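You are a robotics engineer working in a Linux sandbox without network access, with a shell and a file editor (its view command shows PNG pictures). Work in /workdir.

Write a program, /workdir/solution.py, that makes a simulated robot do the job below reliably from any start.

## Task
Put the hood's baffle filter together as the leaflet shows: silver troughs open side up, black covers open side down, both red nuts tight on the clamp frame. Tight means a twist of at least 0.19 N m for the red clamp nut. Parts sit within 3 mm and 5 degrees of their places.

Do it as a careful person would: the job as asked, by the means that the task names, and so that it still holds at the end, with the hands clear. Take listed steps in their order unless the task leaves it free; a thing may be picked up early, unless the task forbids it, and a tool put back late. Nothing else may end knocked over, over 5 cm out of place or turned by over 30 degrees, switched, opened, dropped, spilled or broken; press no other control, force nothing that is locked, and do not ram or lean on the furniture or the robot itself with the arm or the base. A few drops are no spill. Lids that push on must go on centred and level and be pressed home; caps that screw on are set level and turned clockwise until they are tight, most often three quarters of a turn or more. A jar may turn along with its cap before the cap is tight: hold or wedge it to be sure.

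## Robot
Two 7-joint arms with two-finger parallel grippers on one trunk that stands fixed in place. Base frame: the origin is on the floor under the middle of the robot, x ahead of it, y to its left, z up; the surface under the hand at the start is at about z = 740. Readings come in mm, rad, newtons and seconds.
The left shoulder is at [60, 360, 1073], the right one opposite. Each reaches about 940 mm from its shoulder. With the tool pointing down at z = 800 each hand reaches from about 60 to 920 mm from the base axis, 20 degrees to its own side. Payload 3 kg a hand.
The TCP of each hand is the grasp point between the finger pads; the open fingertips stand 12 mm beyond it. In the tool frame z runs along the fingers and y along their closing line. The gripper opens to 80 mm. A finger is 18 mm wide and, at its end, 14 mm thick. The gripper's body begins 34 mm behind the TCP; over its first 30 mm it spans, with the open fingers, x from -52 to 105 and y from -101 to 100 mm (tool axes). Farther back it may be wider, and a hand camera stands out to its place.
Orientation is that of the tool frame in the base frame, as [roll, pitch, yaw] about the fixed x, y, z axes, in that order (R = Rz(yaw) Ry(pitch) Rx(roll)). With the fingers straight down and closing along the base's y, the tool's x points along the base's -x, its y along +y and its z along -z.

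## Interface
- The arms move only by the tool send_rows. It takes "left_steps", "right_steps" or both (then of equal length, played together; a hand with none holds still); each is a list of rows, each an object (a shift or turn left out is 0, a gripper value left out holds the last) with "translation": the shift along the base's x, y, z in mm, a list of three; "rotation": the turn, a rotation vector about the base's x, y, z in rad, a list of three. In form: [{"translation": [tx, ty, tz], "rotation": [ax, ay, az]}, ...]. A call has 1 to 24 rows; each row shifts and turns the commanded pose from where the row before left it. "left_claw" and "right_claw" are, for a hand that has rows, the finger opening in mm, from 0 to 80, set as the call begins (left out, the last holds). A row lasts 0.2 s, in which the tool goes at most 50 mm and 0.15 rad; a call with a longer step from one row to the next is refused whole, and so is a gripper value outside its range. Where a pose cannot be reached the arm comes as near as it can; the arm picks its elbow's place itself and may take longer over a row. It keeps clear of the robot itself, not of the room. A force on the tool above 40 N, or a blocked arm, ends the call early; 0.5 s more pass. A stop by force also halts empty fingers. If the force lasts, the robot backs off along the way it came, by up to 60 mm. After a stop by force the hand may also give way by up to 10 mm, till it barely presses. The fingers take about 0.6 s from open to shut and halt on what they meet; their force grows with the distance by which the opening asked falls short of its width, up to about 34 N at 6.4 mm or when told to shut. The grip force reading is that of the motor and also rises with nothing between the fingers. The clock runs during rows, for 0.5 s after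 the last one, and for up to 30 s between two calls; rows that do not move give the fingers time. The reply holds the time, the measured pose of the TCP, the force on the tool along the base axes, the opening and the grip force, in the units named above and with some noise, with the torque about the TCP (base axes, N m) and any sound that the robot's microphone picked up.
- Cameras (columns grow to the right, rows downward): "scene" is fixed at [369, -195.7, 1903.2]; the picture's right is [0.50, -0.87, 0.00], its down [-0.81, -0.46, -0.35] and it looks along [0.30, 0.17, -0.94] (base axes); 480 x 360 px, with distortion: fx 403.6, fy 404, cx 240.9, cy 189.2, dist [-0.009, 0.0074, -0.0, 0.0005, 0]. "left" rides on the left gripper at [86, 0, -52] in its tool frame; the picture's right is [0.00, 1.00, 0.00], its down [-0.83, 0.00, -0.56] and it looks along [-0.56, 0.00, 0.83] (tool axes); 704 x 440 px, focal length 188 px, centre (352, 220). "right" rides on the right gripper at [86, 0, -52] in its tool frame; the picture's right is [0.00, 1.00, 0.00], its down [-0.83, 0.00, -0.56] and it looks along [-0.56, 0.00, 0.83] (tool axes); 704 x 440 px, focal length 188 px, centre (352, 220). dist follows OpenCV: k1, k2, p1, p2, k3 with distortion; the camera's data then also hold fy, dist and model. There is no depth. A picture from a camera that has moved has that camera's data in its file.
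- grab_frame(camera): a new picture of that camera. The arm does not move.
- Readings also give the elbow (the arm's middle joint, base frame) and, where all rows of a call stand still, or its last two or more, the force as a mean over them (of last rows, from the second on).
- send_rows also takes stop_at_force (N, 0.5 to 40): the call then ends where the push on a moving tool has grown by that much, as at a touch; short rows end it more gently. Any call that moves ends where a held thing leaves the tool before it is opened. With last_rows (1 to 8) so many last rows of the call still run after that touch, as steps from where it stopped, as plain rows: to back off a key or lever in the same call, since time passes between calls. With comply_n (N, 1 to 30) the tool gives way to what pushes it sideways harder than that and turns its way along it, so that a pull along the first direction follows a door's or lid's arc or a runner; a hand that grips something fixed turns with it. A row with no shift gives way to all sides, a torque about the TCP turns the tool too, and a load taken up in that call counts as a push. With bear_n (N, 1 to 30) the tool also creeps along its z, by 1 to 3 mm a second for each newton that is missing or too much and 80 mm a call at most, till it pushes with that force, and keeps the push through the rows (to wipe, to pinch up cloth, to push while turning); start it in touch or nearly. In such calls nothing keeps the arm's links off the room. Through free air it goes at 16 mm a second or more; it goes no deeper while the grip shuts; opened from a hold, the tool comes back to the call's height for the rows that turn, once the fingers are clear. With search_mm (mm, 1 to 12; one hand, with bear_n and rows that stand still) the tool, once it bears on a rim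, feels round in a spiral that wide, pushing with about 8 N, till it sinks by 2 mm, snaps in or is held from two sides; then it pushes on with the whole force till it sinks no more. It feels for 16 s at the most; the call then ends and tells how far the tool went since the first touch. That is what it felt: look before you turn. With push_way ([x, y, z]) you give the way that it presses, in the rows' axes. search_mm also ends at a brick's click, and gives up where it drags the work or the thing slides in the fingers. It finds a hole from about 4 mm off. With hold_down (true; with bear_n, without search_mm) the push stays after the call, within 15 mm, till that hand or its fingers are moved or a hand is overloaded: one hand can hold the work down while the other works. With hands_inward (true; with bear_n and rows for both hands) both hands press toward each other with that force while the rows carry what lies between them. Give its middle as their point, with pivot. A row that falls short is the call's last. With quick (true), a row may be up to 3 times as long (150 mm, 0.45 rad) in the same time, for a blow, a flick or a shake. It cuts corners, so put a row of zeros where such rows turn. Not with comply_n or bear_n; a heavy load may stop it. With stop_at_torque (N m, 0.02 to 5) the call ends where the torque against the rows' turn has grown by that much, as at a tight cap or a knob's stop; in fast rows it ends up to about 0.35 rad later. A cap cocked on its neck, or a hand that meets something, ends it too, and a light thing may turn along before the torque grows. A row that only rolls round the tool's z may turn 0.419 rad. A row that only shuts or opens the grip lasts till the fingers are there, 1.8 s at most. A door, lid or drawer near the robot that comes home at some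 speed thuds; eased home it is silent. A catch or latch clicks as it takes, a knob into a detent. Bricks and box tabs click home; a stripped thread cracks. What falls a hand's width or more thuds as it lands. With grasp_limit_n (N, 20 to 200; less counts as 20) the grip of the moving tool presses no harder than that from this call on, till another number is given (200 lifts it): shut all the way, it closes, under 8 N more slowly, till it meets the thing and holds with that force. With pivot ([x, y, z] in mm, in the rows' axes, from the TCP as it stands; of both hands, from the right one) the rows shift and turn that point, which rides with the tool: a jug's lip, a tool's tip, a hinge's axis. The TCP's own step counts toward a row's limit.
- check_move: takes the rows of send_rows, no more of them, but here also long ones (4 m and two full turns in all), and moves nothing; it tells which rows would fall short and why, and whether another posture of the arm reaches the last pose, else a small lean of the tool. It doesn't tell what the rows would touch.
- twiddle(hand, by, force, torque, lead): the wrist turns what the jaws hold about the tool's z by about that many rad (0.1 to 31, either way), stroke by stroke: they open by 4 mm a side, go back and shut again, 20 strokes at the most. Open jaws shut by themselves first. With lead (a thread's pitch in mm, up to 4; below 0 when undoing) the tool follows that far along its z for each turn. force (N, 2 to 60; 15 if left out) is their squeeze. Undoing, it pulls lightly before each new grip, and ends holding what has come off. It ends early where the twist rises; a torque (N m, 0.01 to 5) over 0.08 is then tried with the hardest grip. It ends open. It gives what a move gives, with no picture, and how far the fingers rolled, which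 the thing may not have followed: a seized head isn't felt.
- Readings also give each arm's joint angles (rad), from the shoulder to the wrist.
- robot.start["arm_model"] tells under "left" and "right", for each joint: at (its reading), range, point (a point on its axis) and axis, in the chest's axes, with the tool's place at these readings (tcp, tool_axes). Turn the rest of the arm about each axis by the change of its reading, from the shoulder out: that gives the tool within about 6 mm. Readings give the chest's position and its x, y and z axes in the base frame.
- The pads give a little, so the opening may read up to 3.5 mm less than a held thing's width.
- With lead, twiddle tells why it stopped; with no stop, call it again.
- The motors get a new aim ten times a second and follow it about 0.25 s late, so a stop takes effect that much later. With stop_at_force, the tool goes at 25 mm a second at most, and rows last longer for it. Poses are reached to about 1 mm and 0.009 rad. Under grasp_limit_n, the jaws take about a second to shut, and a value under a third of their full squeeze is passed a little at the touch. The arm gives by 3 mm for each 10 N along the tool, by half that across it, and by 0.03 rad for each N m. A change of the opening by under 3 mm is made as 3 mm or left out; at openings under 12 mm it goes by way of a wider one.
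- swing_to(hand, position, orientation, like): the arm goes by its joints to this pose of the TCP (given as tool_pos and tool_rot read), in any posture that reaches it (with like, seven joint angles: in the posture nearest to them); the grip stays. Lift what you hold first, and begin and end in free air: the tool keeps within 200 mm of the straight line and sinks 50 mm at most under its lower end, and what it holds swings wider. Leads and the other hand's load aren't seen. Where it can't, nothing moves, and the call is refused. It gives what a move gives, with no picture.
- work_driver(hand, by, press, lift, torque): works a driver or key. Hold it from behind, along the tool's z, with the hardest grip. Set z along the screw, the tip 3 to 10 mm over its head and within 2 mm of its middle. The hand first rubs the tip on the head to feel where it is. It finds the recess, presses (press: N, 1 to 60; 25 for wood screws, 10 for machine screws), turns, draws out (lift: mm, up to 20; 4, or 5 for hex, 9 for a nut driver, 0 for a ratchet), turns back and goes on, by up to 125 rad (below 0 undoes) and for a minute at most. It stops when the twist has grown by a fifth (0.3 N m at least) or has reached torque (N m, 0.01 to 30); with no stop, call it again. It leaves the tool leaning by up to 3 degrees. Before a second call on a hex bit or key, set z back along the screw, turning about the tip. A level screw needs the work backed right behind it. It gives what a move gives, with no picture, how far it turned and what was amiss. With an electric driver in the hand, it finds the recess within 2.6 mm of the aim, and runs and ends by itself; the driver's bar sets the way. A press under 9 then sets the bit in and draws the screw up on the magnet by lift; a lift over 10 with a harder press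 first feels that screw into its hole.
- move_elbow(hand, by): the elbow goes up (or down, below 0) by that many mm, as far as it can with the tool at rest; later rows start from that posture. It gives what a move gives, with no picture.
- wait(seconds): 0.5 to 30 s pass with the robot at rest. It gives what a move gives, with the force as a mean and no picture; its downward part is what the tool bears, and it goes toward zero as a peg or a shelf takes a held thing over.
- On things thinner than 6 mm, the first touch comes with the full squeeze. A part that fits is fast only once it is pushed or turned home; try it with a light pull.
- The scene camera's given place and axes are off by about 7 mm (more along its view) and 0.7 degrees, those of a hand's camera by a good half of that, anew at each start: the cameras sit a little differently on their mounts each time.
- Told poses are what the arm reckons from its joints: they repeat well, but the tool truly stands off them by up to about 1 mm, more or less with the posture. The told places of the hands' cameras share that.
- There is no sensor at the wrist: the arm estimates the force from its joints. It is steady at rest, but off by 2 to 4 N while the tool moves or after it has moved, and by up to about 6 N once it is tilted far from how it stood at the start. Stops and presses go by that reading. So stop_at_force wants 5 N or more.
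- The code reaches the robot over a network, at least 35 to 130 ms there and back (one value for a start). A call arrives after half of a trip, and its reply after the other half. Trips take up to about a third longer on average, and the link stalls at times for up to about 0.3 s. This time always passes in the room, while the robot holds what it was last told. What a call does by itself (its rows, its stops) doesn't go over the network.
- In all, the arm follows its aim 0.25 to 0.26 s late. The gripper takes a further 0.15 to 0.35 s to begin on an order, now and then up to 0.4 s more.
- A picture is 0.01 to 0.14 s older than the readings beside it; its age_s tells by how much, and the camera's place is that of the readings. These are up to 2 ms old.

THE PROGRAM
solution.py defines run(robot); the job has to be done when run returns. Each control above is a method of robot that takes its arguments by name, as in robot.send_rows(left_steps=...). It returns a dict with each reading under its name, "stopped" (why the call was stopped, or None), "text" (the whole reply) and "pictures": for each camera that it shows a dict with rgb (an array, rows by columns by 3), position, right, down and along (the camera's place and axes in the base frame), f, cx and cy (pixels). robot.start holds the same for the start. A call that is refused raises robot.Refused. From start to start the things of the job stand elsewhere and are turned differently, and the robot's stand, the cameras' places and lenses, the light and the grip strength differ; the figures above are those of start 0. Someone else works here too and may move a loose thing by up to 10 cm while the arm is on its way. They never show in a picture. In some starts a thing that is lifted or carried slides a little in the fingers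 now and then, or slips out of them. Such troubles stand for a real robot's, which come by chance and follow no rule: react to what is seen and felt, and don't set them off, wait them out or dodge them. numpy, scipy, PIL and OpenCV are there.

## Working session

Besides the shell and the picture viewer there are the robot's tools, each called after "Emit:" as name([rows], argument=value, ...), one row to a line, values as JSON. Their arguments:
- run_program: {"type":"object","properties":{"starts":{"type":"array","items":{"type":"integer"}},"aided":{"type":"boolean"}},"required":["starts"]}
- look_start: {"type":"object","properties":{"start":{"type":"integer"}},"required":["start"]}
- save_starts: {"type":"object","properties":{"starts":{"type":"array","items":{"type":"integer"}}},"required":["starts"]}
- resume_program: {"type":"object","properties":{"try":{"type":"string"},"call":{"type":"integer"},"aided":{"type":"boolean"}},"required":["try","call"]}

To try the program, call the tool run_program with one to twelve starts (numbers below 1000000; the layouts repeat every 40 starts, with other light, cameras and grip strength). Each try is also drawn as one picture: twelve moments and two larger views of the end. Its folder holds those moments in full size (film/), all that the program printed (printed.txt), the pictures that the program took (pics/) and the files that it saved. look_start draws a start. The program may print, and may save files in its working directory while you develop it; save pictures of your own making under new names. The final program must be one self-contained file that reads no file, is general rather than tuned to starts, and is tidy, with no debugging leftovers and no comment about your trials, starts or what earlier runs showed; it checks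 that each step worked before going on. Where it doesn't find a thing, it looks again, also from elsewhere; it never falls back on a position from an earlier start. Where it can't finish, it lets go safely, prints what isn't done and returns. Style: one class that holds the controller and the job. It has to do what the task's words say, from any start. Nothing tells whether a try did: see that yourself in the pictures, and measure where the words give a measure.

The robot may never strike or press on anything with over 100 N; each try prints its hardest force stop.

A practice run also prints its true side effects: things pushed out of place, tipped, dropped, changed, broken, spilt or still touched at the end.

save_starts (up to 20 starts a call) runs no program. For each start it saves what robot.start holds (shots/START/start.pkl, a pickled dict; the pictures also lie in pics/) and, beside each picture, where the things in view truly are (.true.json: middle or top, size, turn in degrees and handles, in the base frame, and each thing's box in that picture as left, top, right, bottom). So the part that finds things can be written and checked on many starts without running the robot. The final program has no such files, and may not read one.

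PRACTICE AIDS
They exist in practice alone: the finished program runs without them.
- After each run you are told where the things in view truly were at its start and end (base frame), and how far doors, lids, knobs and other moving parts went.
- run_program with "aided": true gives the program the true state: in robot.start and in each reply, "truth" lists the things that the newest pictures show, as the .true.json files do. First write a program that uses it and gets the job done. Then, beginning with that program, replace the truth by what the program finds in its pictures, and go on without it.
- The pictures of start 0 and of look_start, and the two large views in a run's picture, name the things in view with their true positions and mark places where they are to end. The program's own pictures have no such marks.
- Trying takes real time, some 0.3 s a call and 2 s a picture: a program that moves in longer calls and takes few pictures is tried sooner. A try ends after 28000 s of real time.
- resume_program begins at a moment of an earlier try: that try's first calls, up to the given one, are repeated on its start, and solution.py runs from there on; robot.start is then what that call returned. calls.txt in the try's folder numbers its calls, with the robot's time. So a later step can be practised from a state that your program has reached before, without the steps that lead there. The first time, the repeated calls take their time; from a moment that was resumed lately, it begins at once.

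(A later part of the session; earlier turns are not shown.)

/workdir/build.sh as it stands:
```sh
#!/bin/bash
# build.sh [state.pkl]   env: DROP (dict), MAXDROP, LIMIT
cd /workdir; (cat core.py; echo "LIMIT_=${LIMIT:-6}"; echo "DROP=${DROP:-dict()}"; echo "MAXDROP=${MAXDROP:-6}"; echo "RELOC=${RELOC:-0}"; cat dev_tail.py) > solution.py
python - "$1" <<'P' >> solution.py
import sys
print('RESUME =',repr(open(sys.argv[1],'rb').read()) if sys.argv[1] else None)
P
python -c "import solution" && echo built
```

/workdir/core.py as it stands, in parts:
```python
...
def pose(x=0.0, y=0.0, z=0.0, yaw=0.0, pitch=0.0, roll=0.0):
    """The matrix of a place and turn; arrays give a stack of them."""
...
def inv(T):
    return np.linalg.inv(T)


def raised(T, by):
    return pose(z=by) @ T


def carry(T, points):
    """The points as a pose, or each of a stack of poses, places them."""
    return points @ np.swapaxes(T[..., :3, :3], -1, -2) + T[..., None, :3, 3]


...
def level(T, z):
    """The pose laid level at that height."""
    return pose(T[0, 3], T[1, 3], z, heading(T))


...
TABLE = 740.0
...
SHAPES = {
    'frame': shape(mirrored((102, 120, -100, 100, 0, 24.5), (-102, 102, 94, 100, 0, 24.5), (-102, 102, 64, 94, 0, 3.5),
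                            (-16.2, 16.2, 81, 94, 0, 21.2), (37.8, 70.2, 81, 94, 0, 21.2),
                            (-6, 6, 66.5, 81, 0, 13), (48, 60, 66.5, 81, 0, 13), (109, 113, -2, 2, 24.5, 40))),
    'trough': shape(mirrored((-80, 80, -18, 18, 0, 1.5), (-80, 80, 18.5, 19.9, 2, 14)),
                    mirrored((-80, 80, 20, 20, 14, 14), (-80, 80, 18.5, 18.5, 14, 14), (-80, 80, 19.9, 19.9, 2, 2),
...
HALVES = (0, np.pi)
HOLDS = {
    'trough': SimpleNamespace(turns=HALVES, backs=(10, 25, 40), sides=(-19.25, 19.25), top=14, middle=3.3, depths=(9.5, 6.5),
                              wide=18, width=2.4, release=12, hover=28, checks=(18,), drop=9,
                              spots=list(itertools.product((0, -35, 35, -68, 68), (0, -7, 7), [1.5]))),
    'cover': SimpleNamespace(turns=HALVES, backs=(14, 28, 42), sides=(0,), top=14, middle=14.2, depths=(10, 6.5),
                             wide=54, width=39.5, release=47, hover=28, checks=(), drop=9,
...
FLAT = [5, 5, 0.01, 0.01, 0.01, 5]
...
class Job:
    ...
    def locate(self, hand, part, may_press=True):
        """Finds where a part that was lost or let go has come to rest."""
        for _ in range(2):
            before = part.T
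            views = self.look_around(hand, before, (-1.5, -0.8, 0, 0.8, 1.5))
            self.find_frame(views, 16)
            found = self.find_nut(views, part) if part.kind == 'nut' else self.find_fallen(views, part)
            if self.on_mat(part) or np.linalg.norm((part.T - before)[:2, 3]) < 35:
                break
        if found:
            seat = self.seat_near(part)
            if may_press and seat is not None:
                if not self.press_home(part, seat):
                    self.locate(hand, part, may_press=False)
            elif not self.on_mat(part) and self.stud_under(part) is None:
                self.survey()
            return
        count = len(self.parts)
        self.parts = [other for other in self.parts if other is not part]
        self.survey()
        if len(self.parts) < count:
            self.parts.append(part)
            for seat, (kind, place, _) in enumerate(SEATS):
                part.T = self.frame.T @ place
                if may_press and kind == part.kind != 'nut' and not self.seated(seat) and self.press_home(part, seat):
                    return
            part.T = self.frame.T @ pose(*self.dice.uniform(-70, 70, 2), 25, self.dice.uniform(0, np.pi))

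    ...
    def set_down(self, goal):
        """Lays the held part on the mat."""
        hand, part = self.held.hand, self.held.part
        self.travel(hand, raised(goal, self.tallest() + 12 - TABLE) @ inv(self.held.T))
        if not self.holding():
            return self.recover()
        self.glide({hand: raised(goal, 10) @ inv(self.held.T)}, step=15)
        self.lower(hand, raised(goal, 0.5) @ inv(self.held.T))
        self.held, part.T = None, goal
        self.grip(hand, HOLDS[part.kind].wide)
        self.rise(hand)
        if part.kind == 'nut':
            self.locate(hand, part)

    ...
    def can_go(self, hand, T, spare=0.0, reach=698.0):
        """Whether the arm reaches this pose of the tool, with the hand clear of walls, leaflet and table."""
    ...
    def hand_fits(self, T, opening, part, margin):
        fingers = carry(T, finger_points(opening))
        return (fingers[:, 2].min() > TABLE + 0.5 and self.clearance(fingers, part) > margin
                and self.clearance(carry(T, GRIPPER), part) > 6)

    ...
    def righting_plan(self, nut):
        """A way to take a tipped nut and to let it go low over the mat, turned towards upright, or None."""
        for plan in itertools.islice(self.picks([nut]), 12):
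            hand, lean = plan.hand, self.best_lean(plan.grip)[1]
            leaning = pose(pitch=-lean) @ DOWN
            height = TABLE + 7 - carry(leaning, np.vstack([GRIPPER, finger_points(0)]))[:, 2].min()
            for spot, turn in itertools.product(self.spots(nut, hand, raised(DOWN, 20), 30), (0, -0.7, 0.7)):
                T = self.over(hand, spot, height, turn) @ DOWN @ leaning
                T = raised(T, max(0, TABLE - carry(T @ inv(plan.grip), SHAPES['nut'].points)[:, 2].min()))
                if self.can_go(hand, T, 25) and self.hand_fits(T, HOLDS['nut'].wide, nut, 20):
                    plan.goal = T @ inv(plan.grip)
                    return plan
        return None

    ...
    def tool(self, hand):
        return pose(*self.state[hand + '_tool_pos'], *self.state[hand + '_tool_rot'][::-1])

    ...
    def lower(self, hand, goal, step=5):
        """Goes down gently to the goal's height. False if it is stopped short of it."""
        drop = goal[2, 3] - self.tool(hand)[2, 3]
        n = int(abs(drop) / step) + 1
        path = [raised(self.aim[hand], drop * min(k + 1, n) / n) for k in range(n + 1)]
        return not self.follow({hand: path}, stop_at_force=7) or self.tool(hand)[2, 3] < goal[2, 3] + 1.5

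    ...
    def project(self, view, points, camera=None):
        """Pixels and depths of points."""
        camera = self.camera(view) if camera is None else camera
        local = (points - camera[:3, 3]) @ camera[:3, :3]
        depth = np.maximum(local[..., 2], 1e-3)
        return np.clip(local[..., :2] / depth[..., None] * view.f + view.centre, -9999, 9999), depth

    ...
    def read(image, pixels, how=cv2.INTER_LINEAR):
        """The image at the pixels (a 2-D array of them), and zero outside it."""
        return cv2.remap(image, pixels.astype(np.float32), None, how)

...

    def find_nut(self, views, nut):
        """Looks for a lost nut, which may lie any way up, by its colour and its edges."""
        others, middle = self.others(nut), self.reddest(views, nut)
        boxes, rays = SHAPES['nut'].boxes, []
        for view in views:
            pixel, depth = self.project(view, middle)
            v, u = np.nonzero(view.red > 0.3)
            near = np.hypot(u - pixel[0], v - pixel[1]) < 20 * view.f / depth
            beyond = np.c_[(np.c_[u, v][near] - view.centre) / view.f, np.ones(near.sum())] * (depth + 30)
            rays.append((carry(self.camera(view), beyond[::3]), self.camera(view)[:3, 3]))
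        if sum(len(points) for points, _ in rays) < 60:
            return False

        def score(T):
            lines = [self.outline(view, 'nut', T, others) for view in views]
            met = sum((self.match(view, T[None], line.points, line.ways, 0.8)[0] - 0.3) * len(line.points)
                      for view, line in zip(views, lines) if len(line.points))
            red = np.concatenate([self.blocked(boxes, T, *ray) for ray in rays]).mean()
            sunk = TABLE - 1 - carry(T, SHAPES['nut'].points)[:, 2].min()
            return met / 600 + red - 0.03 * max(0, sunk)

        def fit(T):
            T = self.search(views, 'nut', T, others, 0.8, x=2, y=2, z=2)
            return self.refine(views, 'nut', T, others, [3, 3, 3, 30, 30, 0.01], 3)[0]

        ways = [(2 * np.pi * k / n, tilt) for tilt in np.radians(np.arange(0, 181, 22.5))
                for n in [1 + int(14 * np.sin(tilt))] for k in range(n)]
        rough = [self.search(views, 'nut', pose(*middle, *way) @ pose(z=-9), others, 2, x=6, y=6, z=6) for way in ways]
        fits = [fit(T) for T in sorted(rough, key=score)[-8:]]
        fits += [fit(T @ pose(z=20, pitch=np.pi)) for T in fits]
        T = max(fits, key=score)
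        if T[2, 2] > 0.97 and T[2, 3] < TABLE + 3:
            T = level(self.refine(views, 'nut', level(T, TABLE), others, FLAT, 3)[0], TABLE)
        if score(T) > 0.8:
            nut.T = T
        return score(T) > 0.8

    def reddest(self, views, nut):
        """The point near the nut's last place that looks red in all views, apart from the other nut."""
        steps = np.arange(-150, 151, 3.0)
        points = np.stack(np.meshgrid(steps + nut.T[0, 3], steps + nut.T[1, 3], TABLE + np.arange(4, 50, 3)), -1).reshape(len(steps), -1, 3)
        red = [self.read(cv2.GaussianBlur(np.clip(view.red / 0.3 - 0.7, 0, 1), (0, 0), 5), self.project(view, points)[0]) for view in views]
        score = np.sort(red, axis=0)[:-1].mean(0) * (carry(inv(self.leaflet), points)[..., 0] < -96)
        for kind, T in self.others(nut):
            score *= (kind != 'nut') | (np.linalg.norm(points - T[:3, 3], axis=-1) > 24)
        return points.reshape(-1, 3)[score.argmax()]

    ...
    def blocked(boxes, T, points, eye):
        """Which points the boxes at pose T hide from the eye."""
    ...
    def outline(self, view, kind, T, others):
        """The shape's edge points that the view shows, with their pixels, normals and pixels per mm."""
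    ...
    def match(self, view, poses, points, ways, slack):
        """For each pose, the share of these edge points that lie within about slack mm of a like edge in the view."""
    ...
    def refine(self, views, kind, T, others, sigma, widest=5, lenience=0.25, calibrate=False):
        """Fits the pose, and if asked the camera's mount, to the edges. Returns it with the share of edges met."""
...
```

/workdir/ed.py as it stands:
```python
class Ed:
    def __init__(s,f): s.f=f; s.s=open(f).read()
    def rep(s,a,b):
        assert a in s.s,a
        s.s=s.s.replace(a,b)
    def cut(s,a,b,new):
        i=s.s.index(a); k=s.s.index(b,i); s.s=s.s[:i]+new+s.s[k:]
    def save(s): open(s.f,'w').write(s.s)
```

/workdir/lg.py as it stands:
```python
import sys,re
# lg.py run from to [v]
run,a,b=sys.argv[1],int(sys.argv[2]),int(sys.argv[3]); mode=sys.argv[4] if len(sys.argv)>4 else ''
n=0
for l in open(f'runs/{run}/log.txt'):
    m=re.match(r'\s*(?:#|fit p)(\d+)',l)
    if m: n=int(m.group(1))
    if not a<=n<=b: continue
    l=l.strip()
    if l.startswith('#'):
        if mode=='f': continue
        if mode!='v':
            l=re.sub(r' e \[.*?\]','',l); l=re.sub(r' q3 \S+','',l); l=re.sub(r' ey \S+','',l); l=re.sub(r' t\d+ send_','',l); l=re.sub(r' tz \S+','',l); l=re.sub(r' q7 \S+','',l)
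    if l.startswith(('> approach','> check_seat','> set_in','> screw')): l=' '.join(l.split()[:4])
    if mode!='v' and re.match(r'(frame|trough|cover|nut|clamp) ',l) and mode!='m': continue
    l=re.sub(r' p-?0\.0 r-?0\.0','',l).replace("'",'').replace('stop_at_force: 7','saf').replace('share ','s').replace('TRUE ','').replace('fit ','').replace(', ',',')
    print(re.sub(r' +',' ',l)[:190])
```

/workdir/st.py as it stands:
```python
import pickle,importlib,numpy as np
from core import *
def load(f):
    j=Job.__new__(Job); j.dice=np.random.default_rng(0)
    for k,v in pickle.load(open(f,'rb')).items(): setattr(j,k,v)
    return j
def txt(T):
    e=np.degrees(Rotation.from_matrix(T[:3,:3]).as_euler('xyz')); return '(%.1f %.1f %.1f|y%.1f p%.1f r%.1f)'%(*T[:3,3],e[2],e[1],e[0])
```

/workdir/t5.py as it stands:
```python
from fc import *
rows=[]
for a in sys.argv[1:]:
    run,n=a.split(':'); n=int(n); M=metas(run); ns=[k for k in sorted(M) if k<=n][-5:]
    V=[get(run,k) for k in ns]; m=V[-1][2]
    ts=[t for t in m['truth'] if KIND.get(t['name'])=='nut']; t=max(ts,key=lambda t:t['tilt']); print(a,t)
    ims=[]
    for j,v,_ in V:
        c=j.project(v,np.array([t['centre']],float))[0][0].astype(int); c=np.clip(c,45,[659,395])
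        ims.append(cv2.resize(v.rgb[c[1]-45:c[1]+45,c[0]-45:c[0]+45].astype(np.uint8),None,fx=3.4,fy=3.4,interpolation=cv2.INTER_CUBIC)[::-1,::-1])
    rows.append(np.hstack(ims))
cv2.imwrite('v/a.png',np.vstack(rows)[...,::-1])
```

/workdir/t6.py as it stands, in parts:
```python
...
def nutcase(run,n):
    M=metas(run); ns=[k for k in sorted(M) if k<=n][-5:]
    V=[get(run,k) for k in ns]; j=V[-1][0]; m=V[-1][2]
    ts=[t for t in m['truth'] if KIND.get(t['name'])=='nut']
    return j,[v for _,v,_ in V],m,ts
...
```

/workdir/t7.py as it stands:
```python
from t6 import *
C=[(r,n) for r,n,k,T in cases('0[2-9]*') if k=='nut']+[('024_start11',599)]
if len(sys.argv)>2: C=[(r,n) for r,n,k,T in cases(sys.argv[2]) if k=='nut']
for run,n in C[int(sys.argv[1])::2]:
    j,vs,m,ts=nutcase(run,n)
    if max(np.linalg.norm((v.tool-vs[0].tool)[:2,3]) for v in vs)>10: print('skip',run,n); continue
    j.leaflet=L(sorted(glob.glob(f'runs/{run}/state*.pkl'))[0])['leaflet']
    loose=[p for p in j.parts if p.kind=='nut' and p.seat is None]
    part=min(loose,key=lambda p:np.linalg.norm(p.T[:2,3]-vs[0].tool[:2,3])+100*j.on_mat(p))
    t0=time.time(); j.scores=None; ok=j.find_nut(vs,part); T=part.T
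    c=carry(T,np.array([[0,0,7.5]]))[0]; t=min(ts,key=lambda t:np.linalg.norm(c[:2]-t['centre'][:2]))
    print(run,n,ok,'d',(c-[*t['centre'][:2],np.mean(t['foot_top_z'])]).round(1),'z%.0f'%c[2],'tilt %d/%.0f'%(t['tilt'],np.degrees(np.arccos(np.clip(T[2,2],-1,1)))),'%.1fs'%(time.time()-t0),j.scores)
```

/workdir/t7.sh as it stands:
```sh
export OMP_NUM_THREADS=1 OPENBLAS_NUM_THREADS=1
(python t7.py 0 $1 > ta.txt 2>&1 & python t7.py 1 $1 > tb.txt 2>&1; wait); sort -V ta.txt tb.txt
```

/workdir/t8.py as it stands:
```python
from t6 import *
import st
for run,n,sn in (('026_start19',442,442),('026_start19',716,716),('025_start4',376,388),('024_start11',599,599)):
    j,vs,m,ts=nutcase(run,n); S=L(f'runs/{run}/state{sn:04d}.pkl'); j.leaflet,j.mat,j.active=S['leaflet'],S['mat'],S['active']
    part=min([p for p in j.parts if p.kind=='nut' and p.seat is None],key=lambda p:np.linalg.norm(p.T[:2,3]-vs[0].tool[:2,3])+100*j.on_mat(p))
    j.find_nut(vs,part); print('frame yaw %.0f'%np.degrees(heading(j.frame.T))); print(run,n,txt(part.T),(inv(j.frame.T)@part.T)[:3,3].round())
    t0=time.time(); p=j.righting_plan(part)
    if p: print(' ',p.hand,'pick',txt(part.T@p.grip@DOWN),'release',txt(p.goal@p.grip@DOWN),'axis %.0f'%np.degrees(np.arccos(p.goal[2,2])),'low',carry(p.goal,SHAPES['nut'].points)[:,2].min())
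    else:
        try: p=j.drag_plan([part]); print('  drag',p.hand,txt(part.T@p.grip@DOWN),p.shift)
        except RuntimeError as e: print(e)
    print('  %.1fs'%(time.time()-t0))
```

Emit:
run_program(starts=[0], aided=true)

```text
start 0: the program ran to its end; ended at 72 s after 36 calls; force stops 0; side effects: none; picture: runs/035_start0/film.png
truly, at the start (base frame, mm): filter frame middle [686.0, 39.0, 760.0], turned 84.0 degrees; silver trough middle [508.0, 270.0, 747.0], turned 36.0 degrees; silver trough middle [485.0, 55.0, 747.0], turned 36.0 degrees; silver trough middle [660.0, 270.0, 747.0], turned 22.0 degrees; silver trough middle [790.0, 275.0, 747.0], turned 1.0 degrees; black cover middle [753.0, 438.0, 747.0], turned -87.0 degrees; black cover middle [777.0, 518.0, 747.0], turned 78.0 degrees; black cover middle [438.0, -274.0, 747.0], turned 150.0 degrees; clamp frame middle [734.0, -244.0, 756.0], turned -90.0 degrees; red clamp nut middle [541.0, -271.0, 747.0], turned -146.0 degrees; red clamp nut middle [715.0, -474.0, 747.0], turned 133.0 degrees
truly, at the end (base frame, mm): filter frame middle [686.0, 39.0, 760.0], turned 84.0 degrees; silver trough middle [508.0, 270.0, 747.0], turned 36.0 degrees; silver trough middle [485.0, 55.0, 747.0], turned 36.0 degrees; silver trough middle [660.0, 270.0, 747.0], turned 22.0 degrees; silver trough middle [790.0, 275.0, 747.0], turned 1.0 degrees; black cover middle [753.0, 438.0, 747.0], turned -87.0 degrees; black cover middle [777.0, 518.0, 747.0], turned 78.0 degrees; black cover middle [438.0, -274.0, 747.0], turned 150.0 degrees; clamp frame middle [734.0, -244.0, 756.0], turned -90.0 degrees; red clamp nut middle [541.0, -271.0, 747.0], turned -146.0 degrees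; red clamp nut middle [715.0, -474.0, 747.0], turned 133.0 degrees; green power board middle [309.0, -671.0, 753.0], turned -94.0 degrees; clear cover middle [494.0, -736.0, 770.0], turned -90.0 degrees; cover rest middle [494.0, -736.0, 750.0], turned -90.0 degrees; steel thumb nut middle [324.0, -766.0, 747.0], turned -90.0 degrees
22 tcp z 14.8 body 7.0 fingers 0.3 [-0.9, 2.2, 4.1] [-0.14, 0.07, 0.1] []
30 tcp z 83.3 body 59.4 fingers 68.1 [-0.2, 2.2, 1.2] [-0.12, 0.24, 0.13] ['right hand out of reach, approached as far as the arm can: row 3 (row 3: joint 4, 6 at its end (1 is at the shoulder); short by 0.0 mm and 0.0 rad)']
-30 tcp z 15.0 body 18.6 fingers 0.1 [-1.8, 1.2, 4.6] [-0.08, -0.03, 0.29] []
-38 tcp z 15.1 body 9.1 fingers -0.0 [-1.4, -0.4, 6.0] [0.0, -0.12, 0.22] []
-48 tcp z 14.6 body -1.3 fingers -0.2 [-2.1, -1.7, 4.6] [0.06, -0.08, 0.12] []
-60 tcp z 21.9 body -5.8 fingers 8.0 [-0.7, 0.6, 5.0] [-0.2, -0.33, 0.3] []
-68 tcp z 31.9 body -4.2 fingers 19.1 [-1.8, -0.9, 3.6] [-0.11, -0.22, 0.26] []
```

```bash
cd /workdir && python - <<'P'
from ed import Ed
e=Ed('core.py')
e.rep("height = TABLE + 7 - carry(leaning","height = TABLE + 1.5 - carry(leaning")
e.rep("if self.can_go(hand, T, 25) and self.hand_fits(T, HOLDS['nut'].wide, nut, 20):","if self.can_go(hand, raised(T, 5), 25) and self.hand_fits(T, HOLDS['nut'].wide, nut, 20):")
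e.rep("""        self.lower(hand, raised(goal, 0.5) @ inv(self.held.T))
""","""        for _ in range(2):
            if self.lower(hand, raised(goal, 0.5) @ inv(self.held.T)):
                break
""")
e.save()
P
python t8.py; RELOC=1 LIMIT=12 ./build.sh runs/025_start4/state0388.pkl; python -c "
from st import *
j=load('runs/025_start4/state0388.pkl')
for p in j.parts: print(p.kind,p.seat,txt(p.T))"
```

```text
frame yaw 95
026_start19 442 (637.7 210.9 754.7|y-180.0 p0.4 r-179.3) [173.   4.  15.]
  left pick (637.6 210.9 756.0|y-24.7 p-22.0 r0.0) release (520.0 240.0 769.5|y25.5 p60.0 r0.0) axis 99 low 755.1284472158711
  0.5s
frame yaw 87
026_start19 716 (637.7 139.5 765.5|y96.9 p-61.1 r178.5) [75. 21. 25.]
  drag left (636.9 148.2 786.1|y-15.0 p0.0 r0.0) [24.96821693 -1.26021559]
  14.2s
frame yaw 92
025_start4 376 (664.7 3.1 760.0|y-96.0 p88.8 r-3.7) [-82.  59.  20.]
  drag right (664.3 -6.9 784.8|y30.0 p0.0 r0.0) [24.98421061  0.88838079]
  4.6s
frame yaw 157
024_start11 599 (449.7 7.0 754.7|y180.0 p0.3 r-179.5) [158.  29.  15.]
  right pick (449.6 6.8 756.0|y36.9 p-22.0 r0.0) release (400.0 40.0 769.5|y89.7 p60.0 r0.0) axis 98 low 755.1797170598857
  0.6s
built
clamp 7 (727.0 91.0 765.0|y95.1 p0.0 r0.0)
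trough 0 (734.2 10.3 744.0|y5.1 p0.0 r0.0)
trough 1 (729.4 64.1 744.0|y5.1 p0.0 r0.0)
cover 4 (731.8 37.2 751.0|y-174.9 p0.0 r0.0)
trough 2 (724.6 117.9 744.0|y5.1 p0.0 r0.0)
cover 6 (727.0 91.0 751.0|y-174.9 p0.0 r0.0)
cover 5 (722.2 144.8 751.0|y5.1 p0.0 r0.0)
trough 3 (719.8 171.7 744.0|y-174.9 p0.0 r0.0)
nut None (859.0 -437.0 740.0|y0.0 p0.0 r0.0)
nut None (703.4 58.3 765.0|y119.6 p-0.0 r0.4)
```

Emit:
resume_program(try="025_start4", call=388, aided=true)

```text
start 4: the program ran to its end; ended at 1553 s after 469 calls; force stops 0; side effects: none; picture: runs/036_start4/film.png
truly, at the start (base frame, mm): filter frame middle [721.0, 88.0, 760.0], turned 92.0 degrees; silver trough middle [597.0, 330.0, 747.0], turned -70.0 degrees; silver trough middle [749.0, 328.0, 747.0], turned 0.0 degrees; silver trough middle [824.0, 330.0, 747.0], turned 10.0 degrees; silver trough middle [915.0, 288.0, 747.0], turned -1.0 degrees; black cover middle [787.0, 473.0, 747.0], turned -107.0 degrees; black cover middle [803.0, 602.0, 747.0], turned -116.0 degrees; black cover middle [526.0, -117.0, 747.0], turned 114.0 degrees; clamp frame middle [818.0, -193.0, 756.0], turned -98.0 degrees; red clamp nut middle [652.0, -90.0, 747.0], turned 177.0 degrees; red clamp nut middle [858.0, -435.0, 747.0], turned 167.0 degrees
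truly, at the end (base frame, mm): filter frame middle [734.0, 78.0, 760.0], turned 96.0 degrees; silver trough middle [742.0, -4.0, 751.0], turned -84.0 degrees; silver trough middle [737.0, 51.0, 751.0], turned -84.0 degrees; silver trough middle [732.0, 105.0, 751.0], turned -84.0 degrees; silver trough middle [726.0, 159.0, 751.0], turned 96.0 degrees; black cover middle [740.0, 25.0, 758.0], turned -84.0 degrees; black cover middle [734.0, 78.0, 758.0], turned -84.0 degrees; black cover middle [729.0, 132.0, 758.0], turned 96.0 degrees; clamp frame middle [734.0, 77.0, 781.0], turned -84.0 degrees; red clamp nut middle [703.0, -13.0, 761.0], turned -63.0 degrees; red clamp nut middle [858.0, -435.0, 747.0], turned 167.0 degrees
Stopped: dev limit
Not done: nut, nut
t1552 calls 469 elbow 386 UNSEATED#35 UNSEATED#59 drag#71 UNSEATED#102 UNSEATED#167 drag#167 UNSEATED#200 UNSEATED#224 drag#236 UNSEATED#269 drag#269 UNSEATED#302 drag#302 missed#306 UNSEATED#331 no_approach#331 drag#331 UNSEATED#364 UNSEATED#388 drag#400 UNSEATED#433 UNSEATED#457
```

```bash
cd /workdir && grep -v "^ *#\|^ *\(frame\|trough\|cover\|clamp\|nut\|mat\) \|fit p.* clamp" runs/036_start4/log.txt | cut -c1-170 | head -60; python lg.py 036_start4 71 82
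```

```text
> locate left
  FALLEN p10 nut True (664.4 3.0 759.8|y91.9 p-87.9 r-4.2) axis 88 TRUE d[-0.9 -0.5  0. ] yaw -85.1 tilt 90
  FALLEN p24 nut True (663.9 -8.7 751.2|y0.0 p-0.6 r-2.2) axis 2 TRUE d[-1.2 -4.4 -1.3] yaw 3.0 tilt 90
  > survey
< UNSEATED
> locate right
  FALLEN p47 nut True (665.4 -8.9 751.5|y-0.2 p-1.1 r-4.6) axis 5 TRUE d[ 0.3 -4.3 -1. ] yaw 2.8 tilt 90
  > survey
< UNSEATED
> survey
> drag right nut grip(0.0 7.2 28.1|y90.0 p-8.0 r0.0) at(665.4 -8.9 751.5|y-0.2 p-1.1 r-4.6) shift[23. 10.]
  > approach right nut grip(0.0 7.2 28.1|y90.0 p-8.0 r0.0) at(665.4 -8.9 751.5|y-0.2 p-1.1 r-4.6) shift[23. 10.] 0
    fit p73 nut (665.5 -8.8 751.2|y-0.2 p-1.0 r-4.8) share 0.82 TRUE d[ 0.4 -4.2 -1.3] yaw 2.8 tilt 90
    fit p75 nut (665.0 -8.0 751.7|y-0.2 p-0.9 r-3.7) share 0.76 TRUE d[-0.1 -3.5 -0.9] yaw 2.8 tilt 90
       >> stopped in row 5 (right hand): the force on the tool changed by as much as was asked; the commanded pose now lies on the row's line, as far along as the tool go
  > locate right
    FALLEN p90 nut True (684.3 1.1 750.7|y0.2 p-14.7 r5.2) axis 16 TRUE d[ 1.4 -1.6 -1.6] yaw -7.8 tilt 60
    > survey
  < UNSEATED
> pick right nut grip(0.0 0.0 14.5|y90.0 p0.0 r14.7) at(684.3 1.1 750.7|y0.2 p-14.7 r5.2)
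  > approach right nut grip(0.0 0.0 14.5|y90.0 p0.0 r14.7) at(684.3 1.1 750.7|y0.2 p-14.7 r5.2) 37
    fit p104 nut (684.6 1.6 750.6|y0.2 p-14.6 r6.0) share 0.65 TRUE d[ 1.7 -1.2 -1.7] yaw -7.8 tilt 60
    fit p106 nut (684.2 1.4 751.3|y0.2 p-14.6 r7.2) share 0.53 TRUE d[ 1.4 -1.6 -1. ] yaw -7.8 tilt 60
  fit p111 held nut (680.4 3.5 807.3|y2.0 p-0.1 r7.1) share 0.41 ch 4.2 TRUE d[ 0.4  1.6 -4.8] yaw -10.0 tilt 56
> set_in right nut grip(0.0 0.0 14.5|y90.0 p0.0 r14.7) at(680.4 3.5 807.3|y2.0 p-0.1 r7.1) 8
  fit p113 held nut (703.6 -35.3 809.0|y-65.1 p-0.1 r-0.0) share 0.44 ch 3.3 TRUE d[ 3.6  1.7 -5.5] yaw -11.1 tilt 49
  fit p118 held nut (728.2 -22.1 784.4|y-65.2 p-0.0 r-0.0) share 0.41 ch 1.1 TRUE d[ 5.2  1.9 -6.6] yaw -11.2 tilt 49
  fit p121 held nut (726.2 -22.9 785.8|y-65.2 p-0.0 r-0.1) share 0.50 ch 0.8 TRUE d[ 4.3  1.1 -5.7] yaw -11.2 tilt 49
  fit p127 held nut (728.0 -22.0 784.4|y-65.0 p-0.2 r-0.0) share 0.47 ch 0.6 TRUE d[ 5.   2.  -6.1] yaw -11.0 tilt 49
  fit p130 held nut (726.4 -22.8 785.5|y-65.2 p-0.0 r0.2) share 0.44 ch 0.9 TRUE d[ 4.4  1.2 -5.5] yaw -11.2 tilt 49
  fit p133 held nut (725.2 -22.8 786.0|y-65.4 p0.3 r-0.1) share 0.43 ch 1.6 TRUE d[ 3.2  1.1 -4.5] yaw -10.4 tilt 49
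  > start_nut 8
         >> stopped in row 3 (right hand): the force on the tool changed by as much as was asked; the commanded pose now lies on the row's line, as far along as the tool 
         >> the right tool went since the first touch: [-3.7, -2.3, -7.2]
         >> stopped in row 1 (right hand): it sank and bears again, or is held from two sides; the commanded pose is now the measured one
    > drive right
      fit p139 nut (724.1 -17.7 769.3|y92.4 p0.0 r0.0) share 0.38 TRUE d[ 0.1 -0.7 -4.7] yaw 83.4 tilt 90
      > locate right
        FALLEN p153 nut True (703.4 -6.6 771.4|y-180.0 p-10.2 r175.8) axis 169 TRUE d[-0.9  1.9  4. ] yaw -32.0 tilt 90
        > survey
      < UNSEATED
> drag left nut grip(4.2 1.7 -13.2|y-150.2 p11.0 r-178.5) at(703.4 -6.6 771.4|y-180.0 p-10.2 r175.8) shift[23. -9.]
  > approach left nut grip(4.2 1.7 -13.2|y-150.2 p11.0 r-178.5) at(703.4 -6.6 771.4|y-180.0 p-10.2 r175.8) shift[23. -9.] 0
    fit p169 nut (702.3 -6.7 771.2|y-180.0 p-10.4 r176.1) share 0.53 TRUE d[-2.   1.8  3.9] yaw -32.0 tilt 90
    fit p171 nut (701.7 -5.6 772.1|y-180.0 p-10.4 r-179.4) share 0.48 TRUE d[-2.7  2.3  4.8] yaw -32.0 tilt 90
  > locate left
    FALLEN p188 nut True (710.0 -15.8 760.4|y-60.0 p88.1 r175.7) axis 92 TRUE d[-0.2 -0.6  0.1] yaw 87.0 tilt 90
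    > survey
  < UNSEATED
> locate right
  FALLEN p211 nut True (710.7 -9.4 754.8|y180.0 p24.3 r1.5) axis 24 TRUE d[ 1.7 -0.2  1.7] yaw -33.0 tilt 90
  > survey
< UNSEATED
> survey
> drag right nut grip(0.0 0.0 27.0|y-90.0 p0.0 r0.0) at(710.7 -9.4 754.8|y180.0 p24.3 r1.5) shift[25.  1.]
  > approach right nut grip(0.0 0.0 27.0|y-90.0 p0.0 r0.0) at(710.7 -9.4 754.8|y180.0 p24.3 r1.5) shift[25.  1.] 0
    fit p238 nut (710.2 -9.9 753.9|y-180.0 p24.4 r1.5) share 0.44 TRUE d[ 1.1 -0.7  0.8] yaw -33.0 tilt 90
    fit p240 nut (710.9 -9.4 753.3|y-180.0 p24.7 r5.1) share 0.69 TRUE d[1.8 0.2 0.1] yaw -33.0 tilt 90
       >> stopped in row 5 (right hand): the force on the tool changed by as much as was asked; the commanded pose now lies on the row's line, as far along as the tool go
  > locate right
#71 l8 (540.3 370.4 1229.7|y0.0 p0.1 r-0.1) o 19.5 N0 F [-3.7,0.1,0.4]
#71 r8 (539.5 -450.3 1229.8|y0.1 p0.1 r0.2) o 20.3 N0 F [1.1,-0.1,-0.3]
mat [679,-512,313,1174] leaflet (1051.0 82.0 740.0|y0.0)
> drag right nut grip(0.0 7.2 28.1|y90.0 p-8.0 r0.0) at(665.4 -8.9 751.5|y-0.2 p-1.1 r-4.6) shift[23. 10.]
> approach right nut
#72 r15 (664.1 0.0 878.0|y89.9 p-3.3 r-1.3) o 0.0 N24 F [0.6,-1.0,0.6] {right_claw: 0}
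p73 nut (665.5 -8.8 751.2|y-0.2 p-1.0 r-4.8) s0.82 d[ 0.4 -4.2 -1.3] yaw 2.8 tilt 90
#74 r4 (664.6 0.1 814.1|y89.9 p-3.3 r-1.3) o 0.0 N24 F [-0.9,-0.1,0.5]
p75 nut (665.0 -8.0 751.7|y-0.2 p-0.9 r-3.7) s0.76 d[-0.1 -3.5 -0.9] yaw 2.8 tilt 90
#76 r3 (664.5 1.0 799.0|y89.9 p-4.3 r-0.6) o 0.0 N24 F [-0.4,0.1,-0.1]
#77 r5 (666.1 1.1 785.4|y89.9 p-4.3 r-0.9) o 0.0 N23 F [-0.5,-0.5,0.0] {saf}
>> stopped in row 5 (right hand): the force on the tool changed by as much as was asked; the commanded pose now lies on the rows line,as far along as the tool got
#78 r3 (666.9 1.3 785.3|y89.9 p-4.3 r-1.1) o 0.0 N24 F [-1.9,-2.0,6.9] {bear_n: 6}
#79 r4 (690.0 12.9 785.7|y89.9 p-4.5 r-1.0) o 0.0 N23 F [-0.2,1.8,4.9] {bear_n: 6}
#80 r7 (689.1 11.4 856.7|y89.9 p-4.4 r-0.9) o 0.0 N24 F [0.8,0.1,-0.1]
> locate right
#81 r21 (687.1 1.8 857.0|y-55.8 p0.3 r0.2) o 80.1 N0 F [-0.2,0.7,-1.7] {right_claw: 80}
```

```bash
cd /workdir && python t5.py 036_start4:24 036_start4:90 036_start4:153 036_start4:188 036_start4:211 | cut -c1-200
```

```text
036_start4:24 {'name': 'red clamp nut', 'centre': [665.0, -4.0, 760.0], 'size': [26.0, 26.0, 15.0], 'yaw': -3.0, 'tilt': 90, 'foot_top_z': [746.0, 774.0]}
036_start4:90 {'name': 'red clamp nut', 'centre': [681.0, 2.0, 759.0], 'size': [26.0, 26.0, 15.0], 'yaw': 8.0, 'tilt': 60, 'foot_top_z': [742.0, 777.0]}
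036_start4:153 {'name': 'red clamp nut', 'centre': [703.0, -8.0, 760.0], 'size': [26.0, 26.0, 15.0], 'yaw': -148.0, 'tilt': 90, 'foot_top_z': [742.0, 778.0]}
036_start4:188 {'name': 'red clamp nut', 'centre': [706.0, -9.0, 760.0], 'size': [26.0, 26.0, 15.0], 'yaw': -147.0, 'tilt': 90, 'foot_top_z': [743.0, 777.0]}
036_start4:211 {'name': 'red clamp nut', 'centre': [706.0, -9.0, 760.0], 'size': [26.0, 26.0, 15.0], 'yaw': -147.0, 'tilt': 90, 'foot_top_z': [743.0, 777.0]}
```

View /workdir/v/a.png

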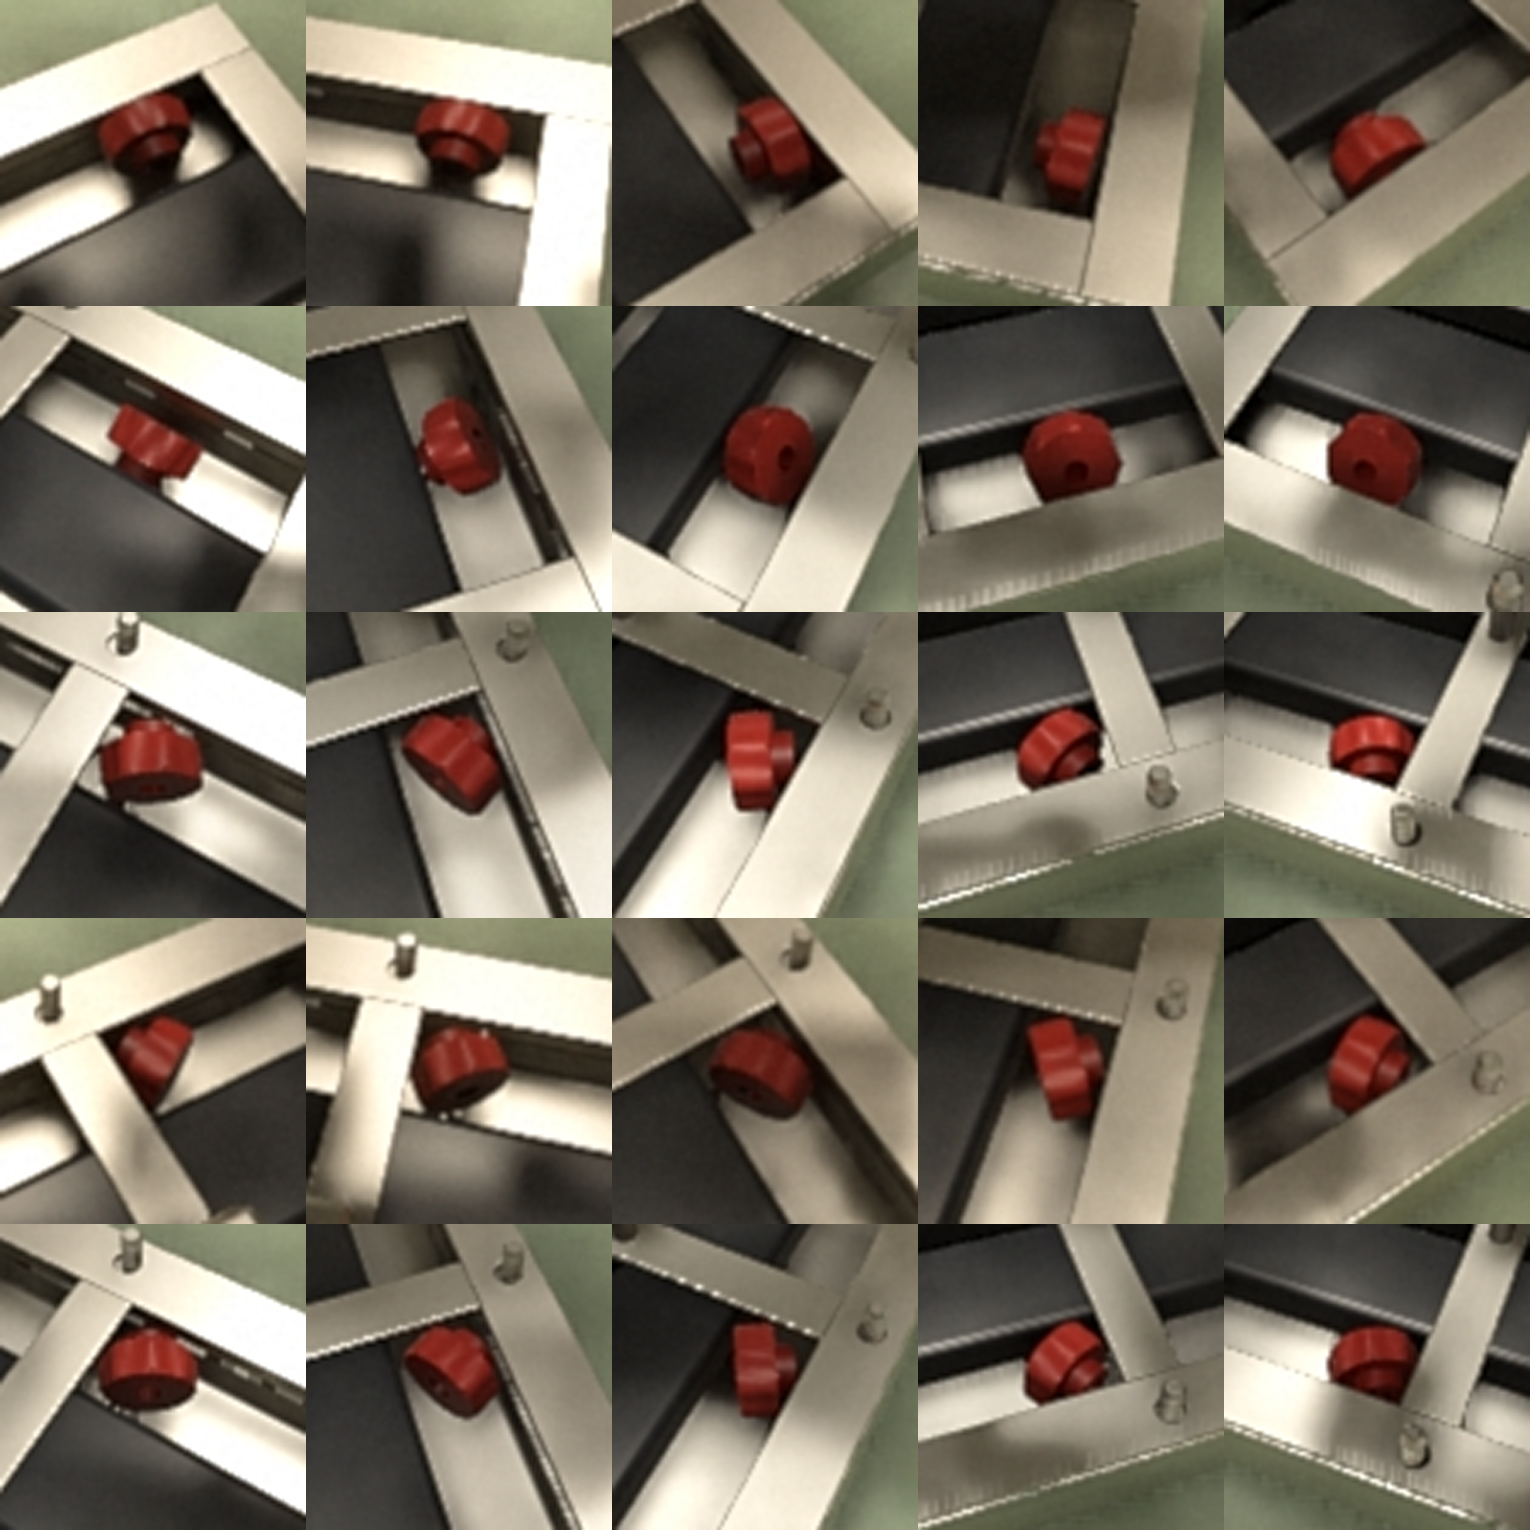

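```bash
cd /workdir && python - <<'P'
from ed import Ed
e=Ed('core.py')
e.cut("    def find_nut(self, views, nut):","    def reddest(self",'''    def find_nut(self, views, nut):
        """Looks for a lost nut, which may lie any way up: by its red outline, and by its edges for the hub's side."""
        others, middle = self.others(nut), self.reddest(views, nut)
        sights = [self.red_rays(view, middle, others) for view in views]
        if sum(red.sum() for *_, red in sights) < 150:
            return False

        def score(T):
            lines = [self.outline(view, 'nut', T, others) for view in views]
            met = sum((self.match(view, T[None], line.points, line.ways, 0.8)[0] - 0.3) * len(line.points)
                      for view, line in zip(views, lines) if len(line.points))
            sunk = TABLE - 1 - carry(T, SHAPES['nut'].points)[:, 2].min()
            return self.nut_overlap(sights, T[None])[0] + met / 1800 - 0.01 * max(0, sunk)

        poses = pose(*middle, self.dice.uniform(0, 2 * np.pi, 120), np.linspace(0, np.pi, 120))
        for step, survivors in ((3, 80), (2.5, 60), (2, 40), (1.5, 30), (1.2, 20), (1, 14), (0.7, 10), (0.5, 10), (0.4, 8), (0.3, 8)):
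            x, y, z, pitch, roll = self.dice.normal(size=(5, len(poses), 1200 // len(poses))) * step
            steps = pose(x, y, z, 0, pitch / 14, roll / 14)
            steps[:, 0] = np.eye(4)
            poses = poses[:, None] @ steps
            scores = np.array([self.nut_overlap(sights, some @ pose(z=-10)) for some in poses])
            poses = poses[np.arange(len(poses)), scores.argmax(1)][np.argsort(-scores.max(1))[:survivors]]
        fits = [T @ pose(pitch=flip) @ pose(z=-10) for T in poses for flip in HALVES]
        fits += [self.refine(views, 'nut', T, others, [1, 1, 1, 10, 10, 0.01], 3)[0] for T in fits]
        T = max(fits, key=score)
        self.scores = ['%.2f/%d/%.2f' % (score(F), np.degrees(np.arccos(F[2, 2])),self.nut_overlap(sights, F[None])[0]) for F in sorted(fits, key=score)[::-1]]
        self.scores = self.scores[:1] + [s for s in self.scores if abs(int(s.split('/')[1]) - int(self.scores[0].split('/')[1])) > 25][:1]
        if score(T) < 0.6:
            return False
        if T[2, 2] > 0.97 and T[2, 3] < TABLE + 3:
            T = level(self.refine(views, 'nut', level(T, TABLE), others, FLAT, 3)[0], TABLE)
        nut.T = T
        return True

    def red_rays(self, view, middle, others):
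        """The eye, the rays from it that pass near a point and are not known to be blocked, and how red each one is."""
        camera, steps = self.camera(view), np.arange(-21, 21.1, 1.4)
        points = middle + np.stack(np.meshgrid(steps, steps), -1).reshape(-1, 2) @ camera[:3, :2].T
        pixels = self.project(view, points)[0][None]
        red = np.clip(self.read(view.red, pixels)[0] / 0.3 - 0.7, 0, 1)
        hidden = np.any([self.blocked(SHAPES[kind].boxes, T, points, camera[:3, 3]) for kind, T in others], axis=0)
        keep = (self.read(view.clear, pixels, cv2.INTER_NEAREST)[0] > 0) & ~(hidden & (red < 0.5))
        keep &= np.linalg.norm(points - middle, axis=1) < 21
        return camera[:3, 3], points[keep] - camera[:3, 3], red[keep]

    @staticmethod
    def nut_overlap(sights, poses):
        """For each pose, how well a nut there fills the red rays and no others, from 0 to 1."""
        both = either = 1e-6
        for eye, rays, red in sights:
            x, y, z = np.float32(carry(inv(poses), eye[None])).transpose(2, 0, 1)
            dx, dy, dz = np.float32(rays @ poses[:, :3, :3]).transpose(2, 0, 1) + 1e-4
            nearest, filled = -(x * dx + y * dy) / (dx * dx + dy * dy), 0
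            for radius, low, high in ((12.4, 5, 15), (7, 0, 5)):
                a, b = (low - z) / dz, (high - z) / dz
                t = np.clip(nearest, np.minimum(a, b), np.maximum(a, b))
                filled = np.maximum(filled, np.clip(radius + 0.5 - np.hypot(x + t * dx, y + t * dy), 0, 1))
            both, either = both + np.minimum(filled, red).sum(1), either + np.maximum(filled, red).sum(1)
        return both / either

''')
e.save()
P
sed -i "s/cases('0\[2-9\]\*') if k=='nut'\]+\[('024_start11',599)\]/cases('0[2-9]*') if k=='nut']/" t7.py; bash t7.sh | cut -c1-130
```

```text
024_start8 470 True d [-0.5  0.3  0.1] z778 tilt 23/22 2.7s ['1.07/22/0.92', '1.02/156/0.91']
024_start8 587 True d [-0.3  0.6 -0. ] z747 tilt 0/16 2.7s ['1.05/16/0.92', '1.02/155/0.92']
024_start8 611 True d [ 0.5 -1.1 -0. ] z747 tilt 0/16 2.6s ['1.05/16/0.92', '1.03/158/0.93']
024_start11 411 True d [0.7 1.6 0.7] z748 tilt 0/19 3.9s ['1.00/19/0.88', '0.97/149/0.90']
024_start11 438 True d [1.  2.  0.8] z748 tilt 0/19 3.9s ['1.01/19/0.90', '0.98/135/0.91']
024_start11 574 True d [0.4 1.9 0.8] z776 tilt 0/8 3.8s ['1.05/7/0.91', '0.99/170/0.91']
024_start11 599 True d [ 0.9  0.  -4.2] z743 tilt 180/22 3.9s ['0.93/22/0.87', '0.93/155/0.86']
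024_start12 537 True d [-0.1  1.   0.5] z748 tilt 0/19 3.9s ['1.03/19/0.90', '1.00/159/0.90']
024_start12 569 True d [ 0.6 -0.9  0. ] z748 tilt 0/0 3.9s ['1.05/7/0.89', '1.01/168/0.90']
024_start12 594 True d [ 0.8 -0.5  0.4] z748 tilt 0/17 3.4s ['1.03/16/0.89', '0.99/163/0.89']
024_start12 619 True d [ 1.1 -0.8  0. ] z748 tilt 0/0 3.3s ['1.05/4/0.87', '0.99/169/0.89']
024_start13 536 True d [0.1 0.  0.3] z748 tilt 0/17 2.7s ['1.04/17/0.91', '1.02/158/0.91']
024_start13 572 True d [ 0.4 -0.9  0.5] z782 tilt 0/3 2.7s ['1.09/2/0.92', '1.04/177/0.92']
025_start4 376 True d [-0.4 -0.1  2.1] z762 tilt 90/90 2.5s ['0.89/90/0.82', '0.83/49/0.84']
025_start4 401 True d [-0.1 -4.  -0.2] z760 tilt 90/25 2.4s ['0.88/24/0.87', '0.82/154/0.84']
025_start4 427 True d [-0.7  2.   3.4] z763 tilt 90/15 1.1s ['0.87/14/0.85', '0.82/165/0.83']
025_start4 462 True d [-1.7 -5.   0.1] z760 tilt 90/16 2.5s ['0.86/15/0.85', '0.85/163/0.84']
025_start4 487 True d [-1.7 -4.7 -0.1] z760 tilt 90/16 2.5s ['0.86/15/0.87', '0.82/161/0.85']
025_start4 513 True d [-1.7 -4.8 -0.7] z759 tilt 90/18 2.4s ['0.87/17/0.86', '0.84/164/0.85']
025_start4 539 True d [ 0.5 -4.9  0.3] z760 tilt 90/17 2.3s ['0.89/16/0.89', '0.84/158/0.87']
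025_start4 566 True d [-1.6 -3.6 -1. ] z759 tilt 90/20 2.5s ['0.83/19/0.80', '0.82/161/0.80']
025_start4 592 True d [-2.2 -3.7  2.6] z763 tilt 90/59 1.2s ['0.86/58/0.86', '0.86/11/0.86']
026_start15 760 True d [ 0.1  0.3 -0.2] z775 tilt 0/13 2.6s ['1.03/12/0.91', '1.01/163/0.92']
026_start19 442 True d [-0.6  0.2 -2.4] z745 tilt 180/24 2.8s ['0.91/23/0.88', '0.89/154/0.87']
026_start19 600 True d [-1.2 -0.9  2.6] z764 tilt 122/130 2.1s ['0.98/129/0.95', '0.96/40/0.95']
026_start19 626 True d [-0.4  0.7  0.3] z776 tilt 0/9 2.6s ['0.95/9/0.85', '0.89/163/0.86']
026_start19 651 True d [-1.2 -0.3 -0. ] z761 tilt 122/119 2.6s ['0.97/119/0.88', '0.90/60/0.84']
026_start19 678 True d [-0.9  0.  -0. ] z761 tilt 122/119 2.5s ['0.97/119/0.88', '0.90/52/0.88']
026_start19 716 True d [-0.3  3.5 -3. ] z759 tilt 122/15 2.4s ['0.94/14/0.90', '0.93/127/0.91']
034_start11 12 True d [ 1.7 -0.1  0.2] z748 tilt 180/149 2.8s ['0.93/148/0.87', '0.91/28/0.86']
034_start11 51 True d [0.8 0.5 0. ] z748 tilt 0/0 2.9s ['1.04/5/0.87', '1.00/142/0.89']
036_start4 10 True d [-1.7 -3.6 -0.2] z760 tilt 90/26 2.4s ['0.86/25/0.85', '0.80/153/0.81']
036_start4 24 True d [-1.8 -2.4  0.7] z761 tilt 90/37 2.5s ['0.86/37/0.85', '0.81/144/0.81']
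036_start4 47 True d [-0.2 -0.5  2.4] z762 tilt 90/94 2.3s ['0.91/94/0.86', '0.88/44/0.87']
036_start4 90 True d [ 1.  -0.5  0.5] z760 tilt 60/60 2.5s ['0.96/60/0.85', '0.89/122/0.83']
036_start4 153 True d [ 0.3 -0.5  3.5] z763 tilt 90/95 2.4s ['0.91/94/0.89', '0.86/120/0.87']
036_start4 188 True d [-0.3 -1.   4.6] z765 tilt 90/91 2.5s ['0.89/90/0.87']
036_start4 211 True d [ 1.  -0.6  2.5] z763 tilt 90/93 2.4s ['0.91/93/0.87', '0.88/29/0.87']
036_start4 257 True d [ 0.3 -0.7  3.4] z763 tilt 90/89 2.4s ['0.92/88/0.89', '0.89/32/0.88']
036_start4 290 True d [-1.8 -0.3  2.9] z764 tilt 119/115 2.6s ['0.85/115/0.81', '0.78/36/0.80']
036_start4 319 True d [-1.4 -0.4  2.8] z764 tilt 119/123 2.6s ['0.85/123/0.81', '0.81/40/0.82']
036_start4 352 True d [-0.9  0.6 -0.6] z760 tilt 131/30 2.5s ['0.91/30/0.87', '0.90/153/0.85']
036_start4 375 True d [ 0.3  0.4 -2. ] z759 tilt 131/19 2.6s ['0.97/19/0.90', '0.97/161/0.90']
036_start4 420 True d [ 1.6  3.3 -0.8] z760 tilt 131/55 2.4s ['0.96/55/0.90', '0.95/24/0.90']
036_start4 444 True d [ 1.2  1.7 -1.8] z759 tilt 131/19 2.7s ['0.97/19/0.90', '0.97/160/0.90']
```

```bash
cd /workdir && cat > t9.py <<'P'
from t6 import *
rows=[]
for a in sys.argv[1:]:
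    run,n=a.split(':'); j,vs,m,ts=nutcase(run,int(n)); t=min(ts,key=lambda t:np.linalg.norm(t['centre'][:2]-vs[0].tool[:2,3]))
    ims=[]
    for v in vs[0:4:2]:
        c=j.project(v,np.array([t['centre']],float))[0][0].astype(int); c=np.clip(c,30,[674,410]); sl=np.s_[c[1]-30:c[1]+30,c[0]-30:c[0]+30]
        f=v.rgb.astype(np.float32); d=(f[...,0]-f[...,1])[sl]; r=v.red[sl]
        print(a,'red pct',np.percentile(r[r>.4],[25,50,90]).round(2),'lin',np.percentile(d[r>.4],[10,25,50,90]).round(),'bg',np.median(r).round(2))
        for im in (v.rgb[sl],np.dstack([r/1.6*255]*3),np.dstack([d/np.percentile(d[r>.4],90)*255]*3)):
            ims.append(cv2.resize(np.clip(im,0,255).astype(np.uint8),None,fx=4,fy=4,interpolation=cv2.INTER_NEAREST))
    rows.append(np.hstack(ims))
cv2.imwrite('v/a.png',np.vstack(rows)[...,::-1])
P
python t9.py 036_start4:24 036_start4:375 024_start11:411 026_start19:716
```

```text
036_start4:24 red pct [0.63 0.78 1.04] lin [15. 27. 47. 76.] bg 0.07
036_start4:24 red pct [0.68 0.87 1.13] lin [14. 27. 49. 81.] bg 0.08
036_start4:375 red pct [0.74 0.96 1.12] lin [27. 52. 68. 83.] bg 0.05
036_start4:375 red pct [0.87 1.09 1.31] lin [28. 44. 56. 76.] bg 0.05
024_start11:411 red pct [0.76 0.86 0.95] lin [29. 44. 56. 64.] bg -0.13
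024_start11:411 red pct [0.68 0.76 0.95] lin [30. 41. 48. 58.] bg -0.14
026_start19:716 red pct [0.65 0.72 0.83] lin [23. 41. 78. 94.] bg -0.05
026_start19:716 red pct [0.65 0.72 0.8 ] lin [17. 31. 64. 73.] bg -0.04
```

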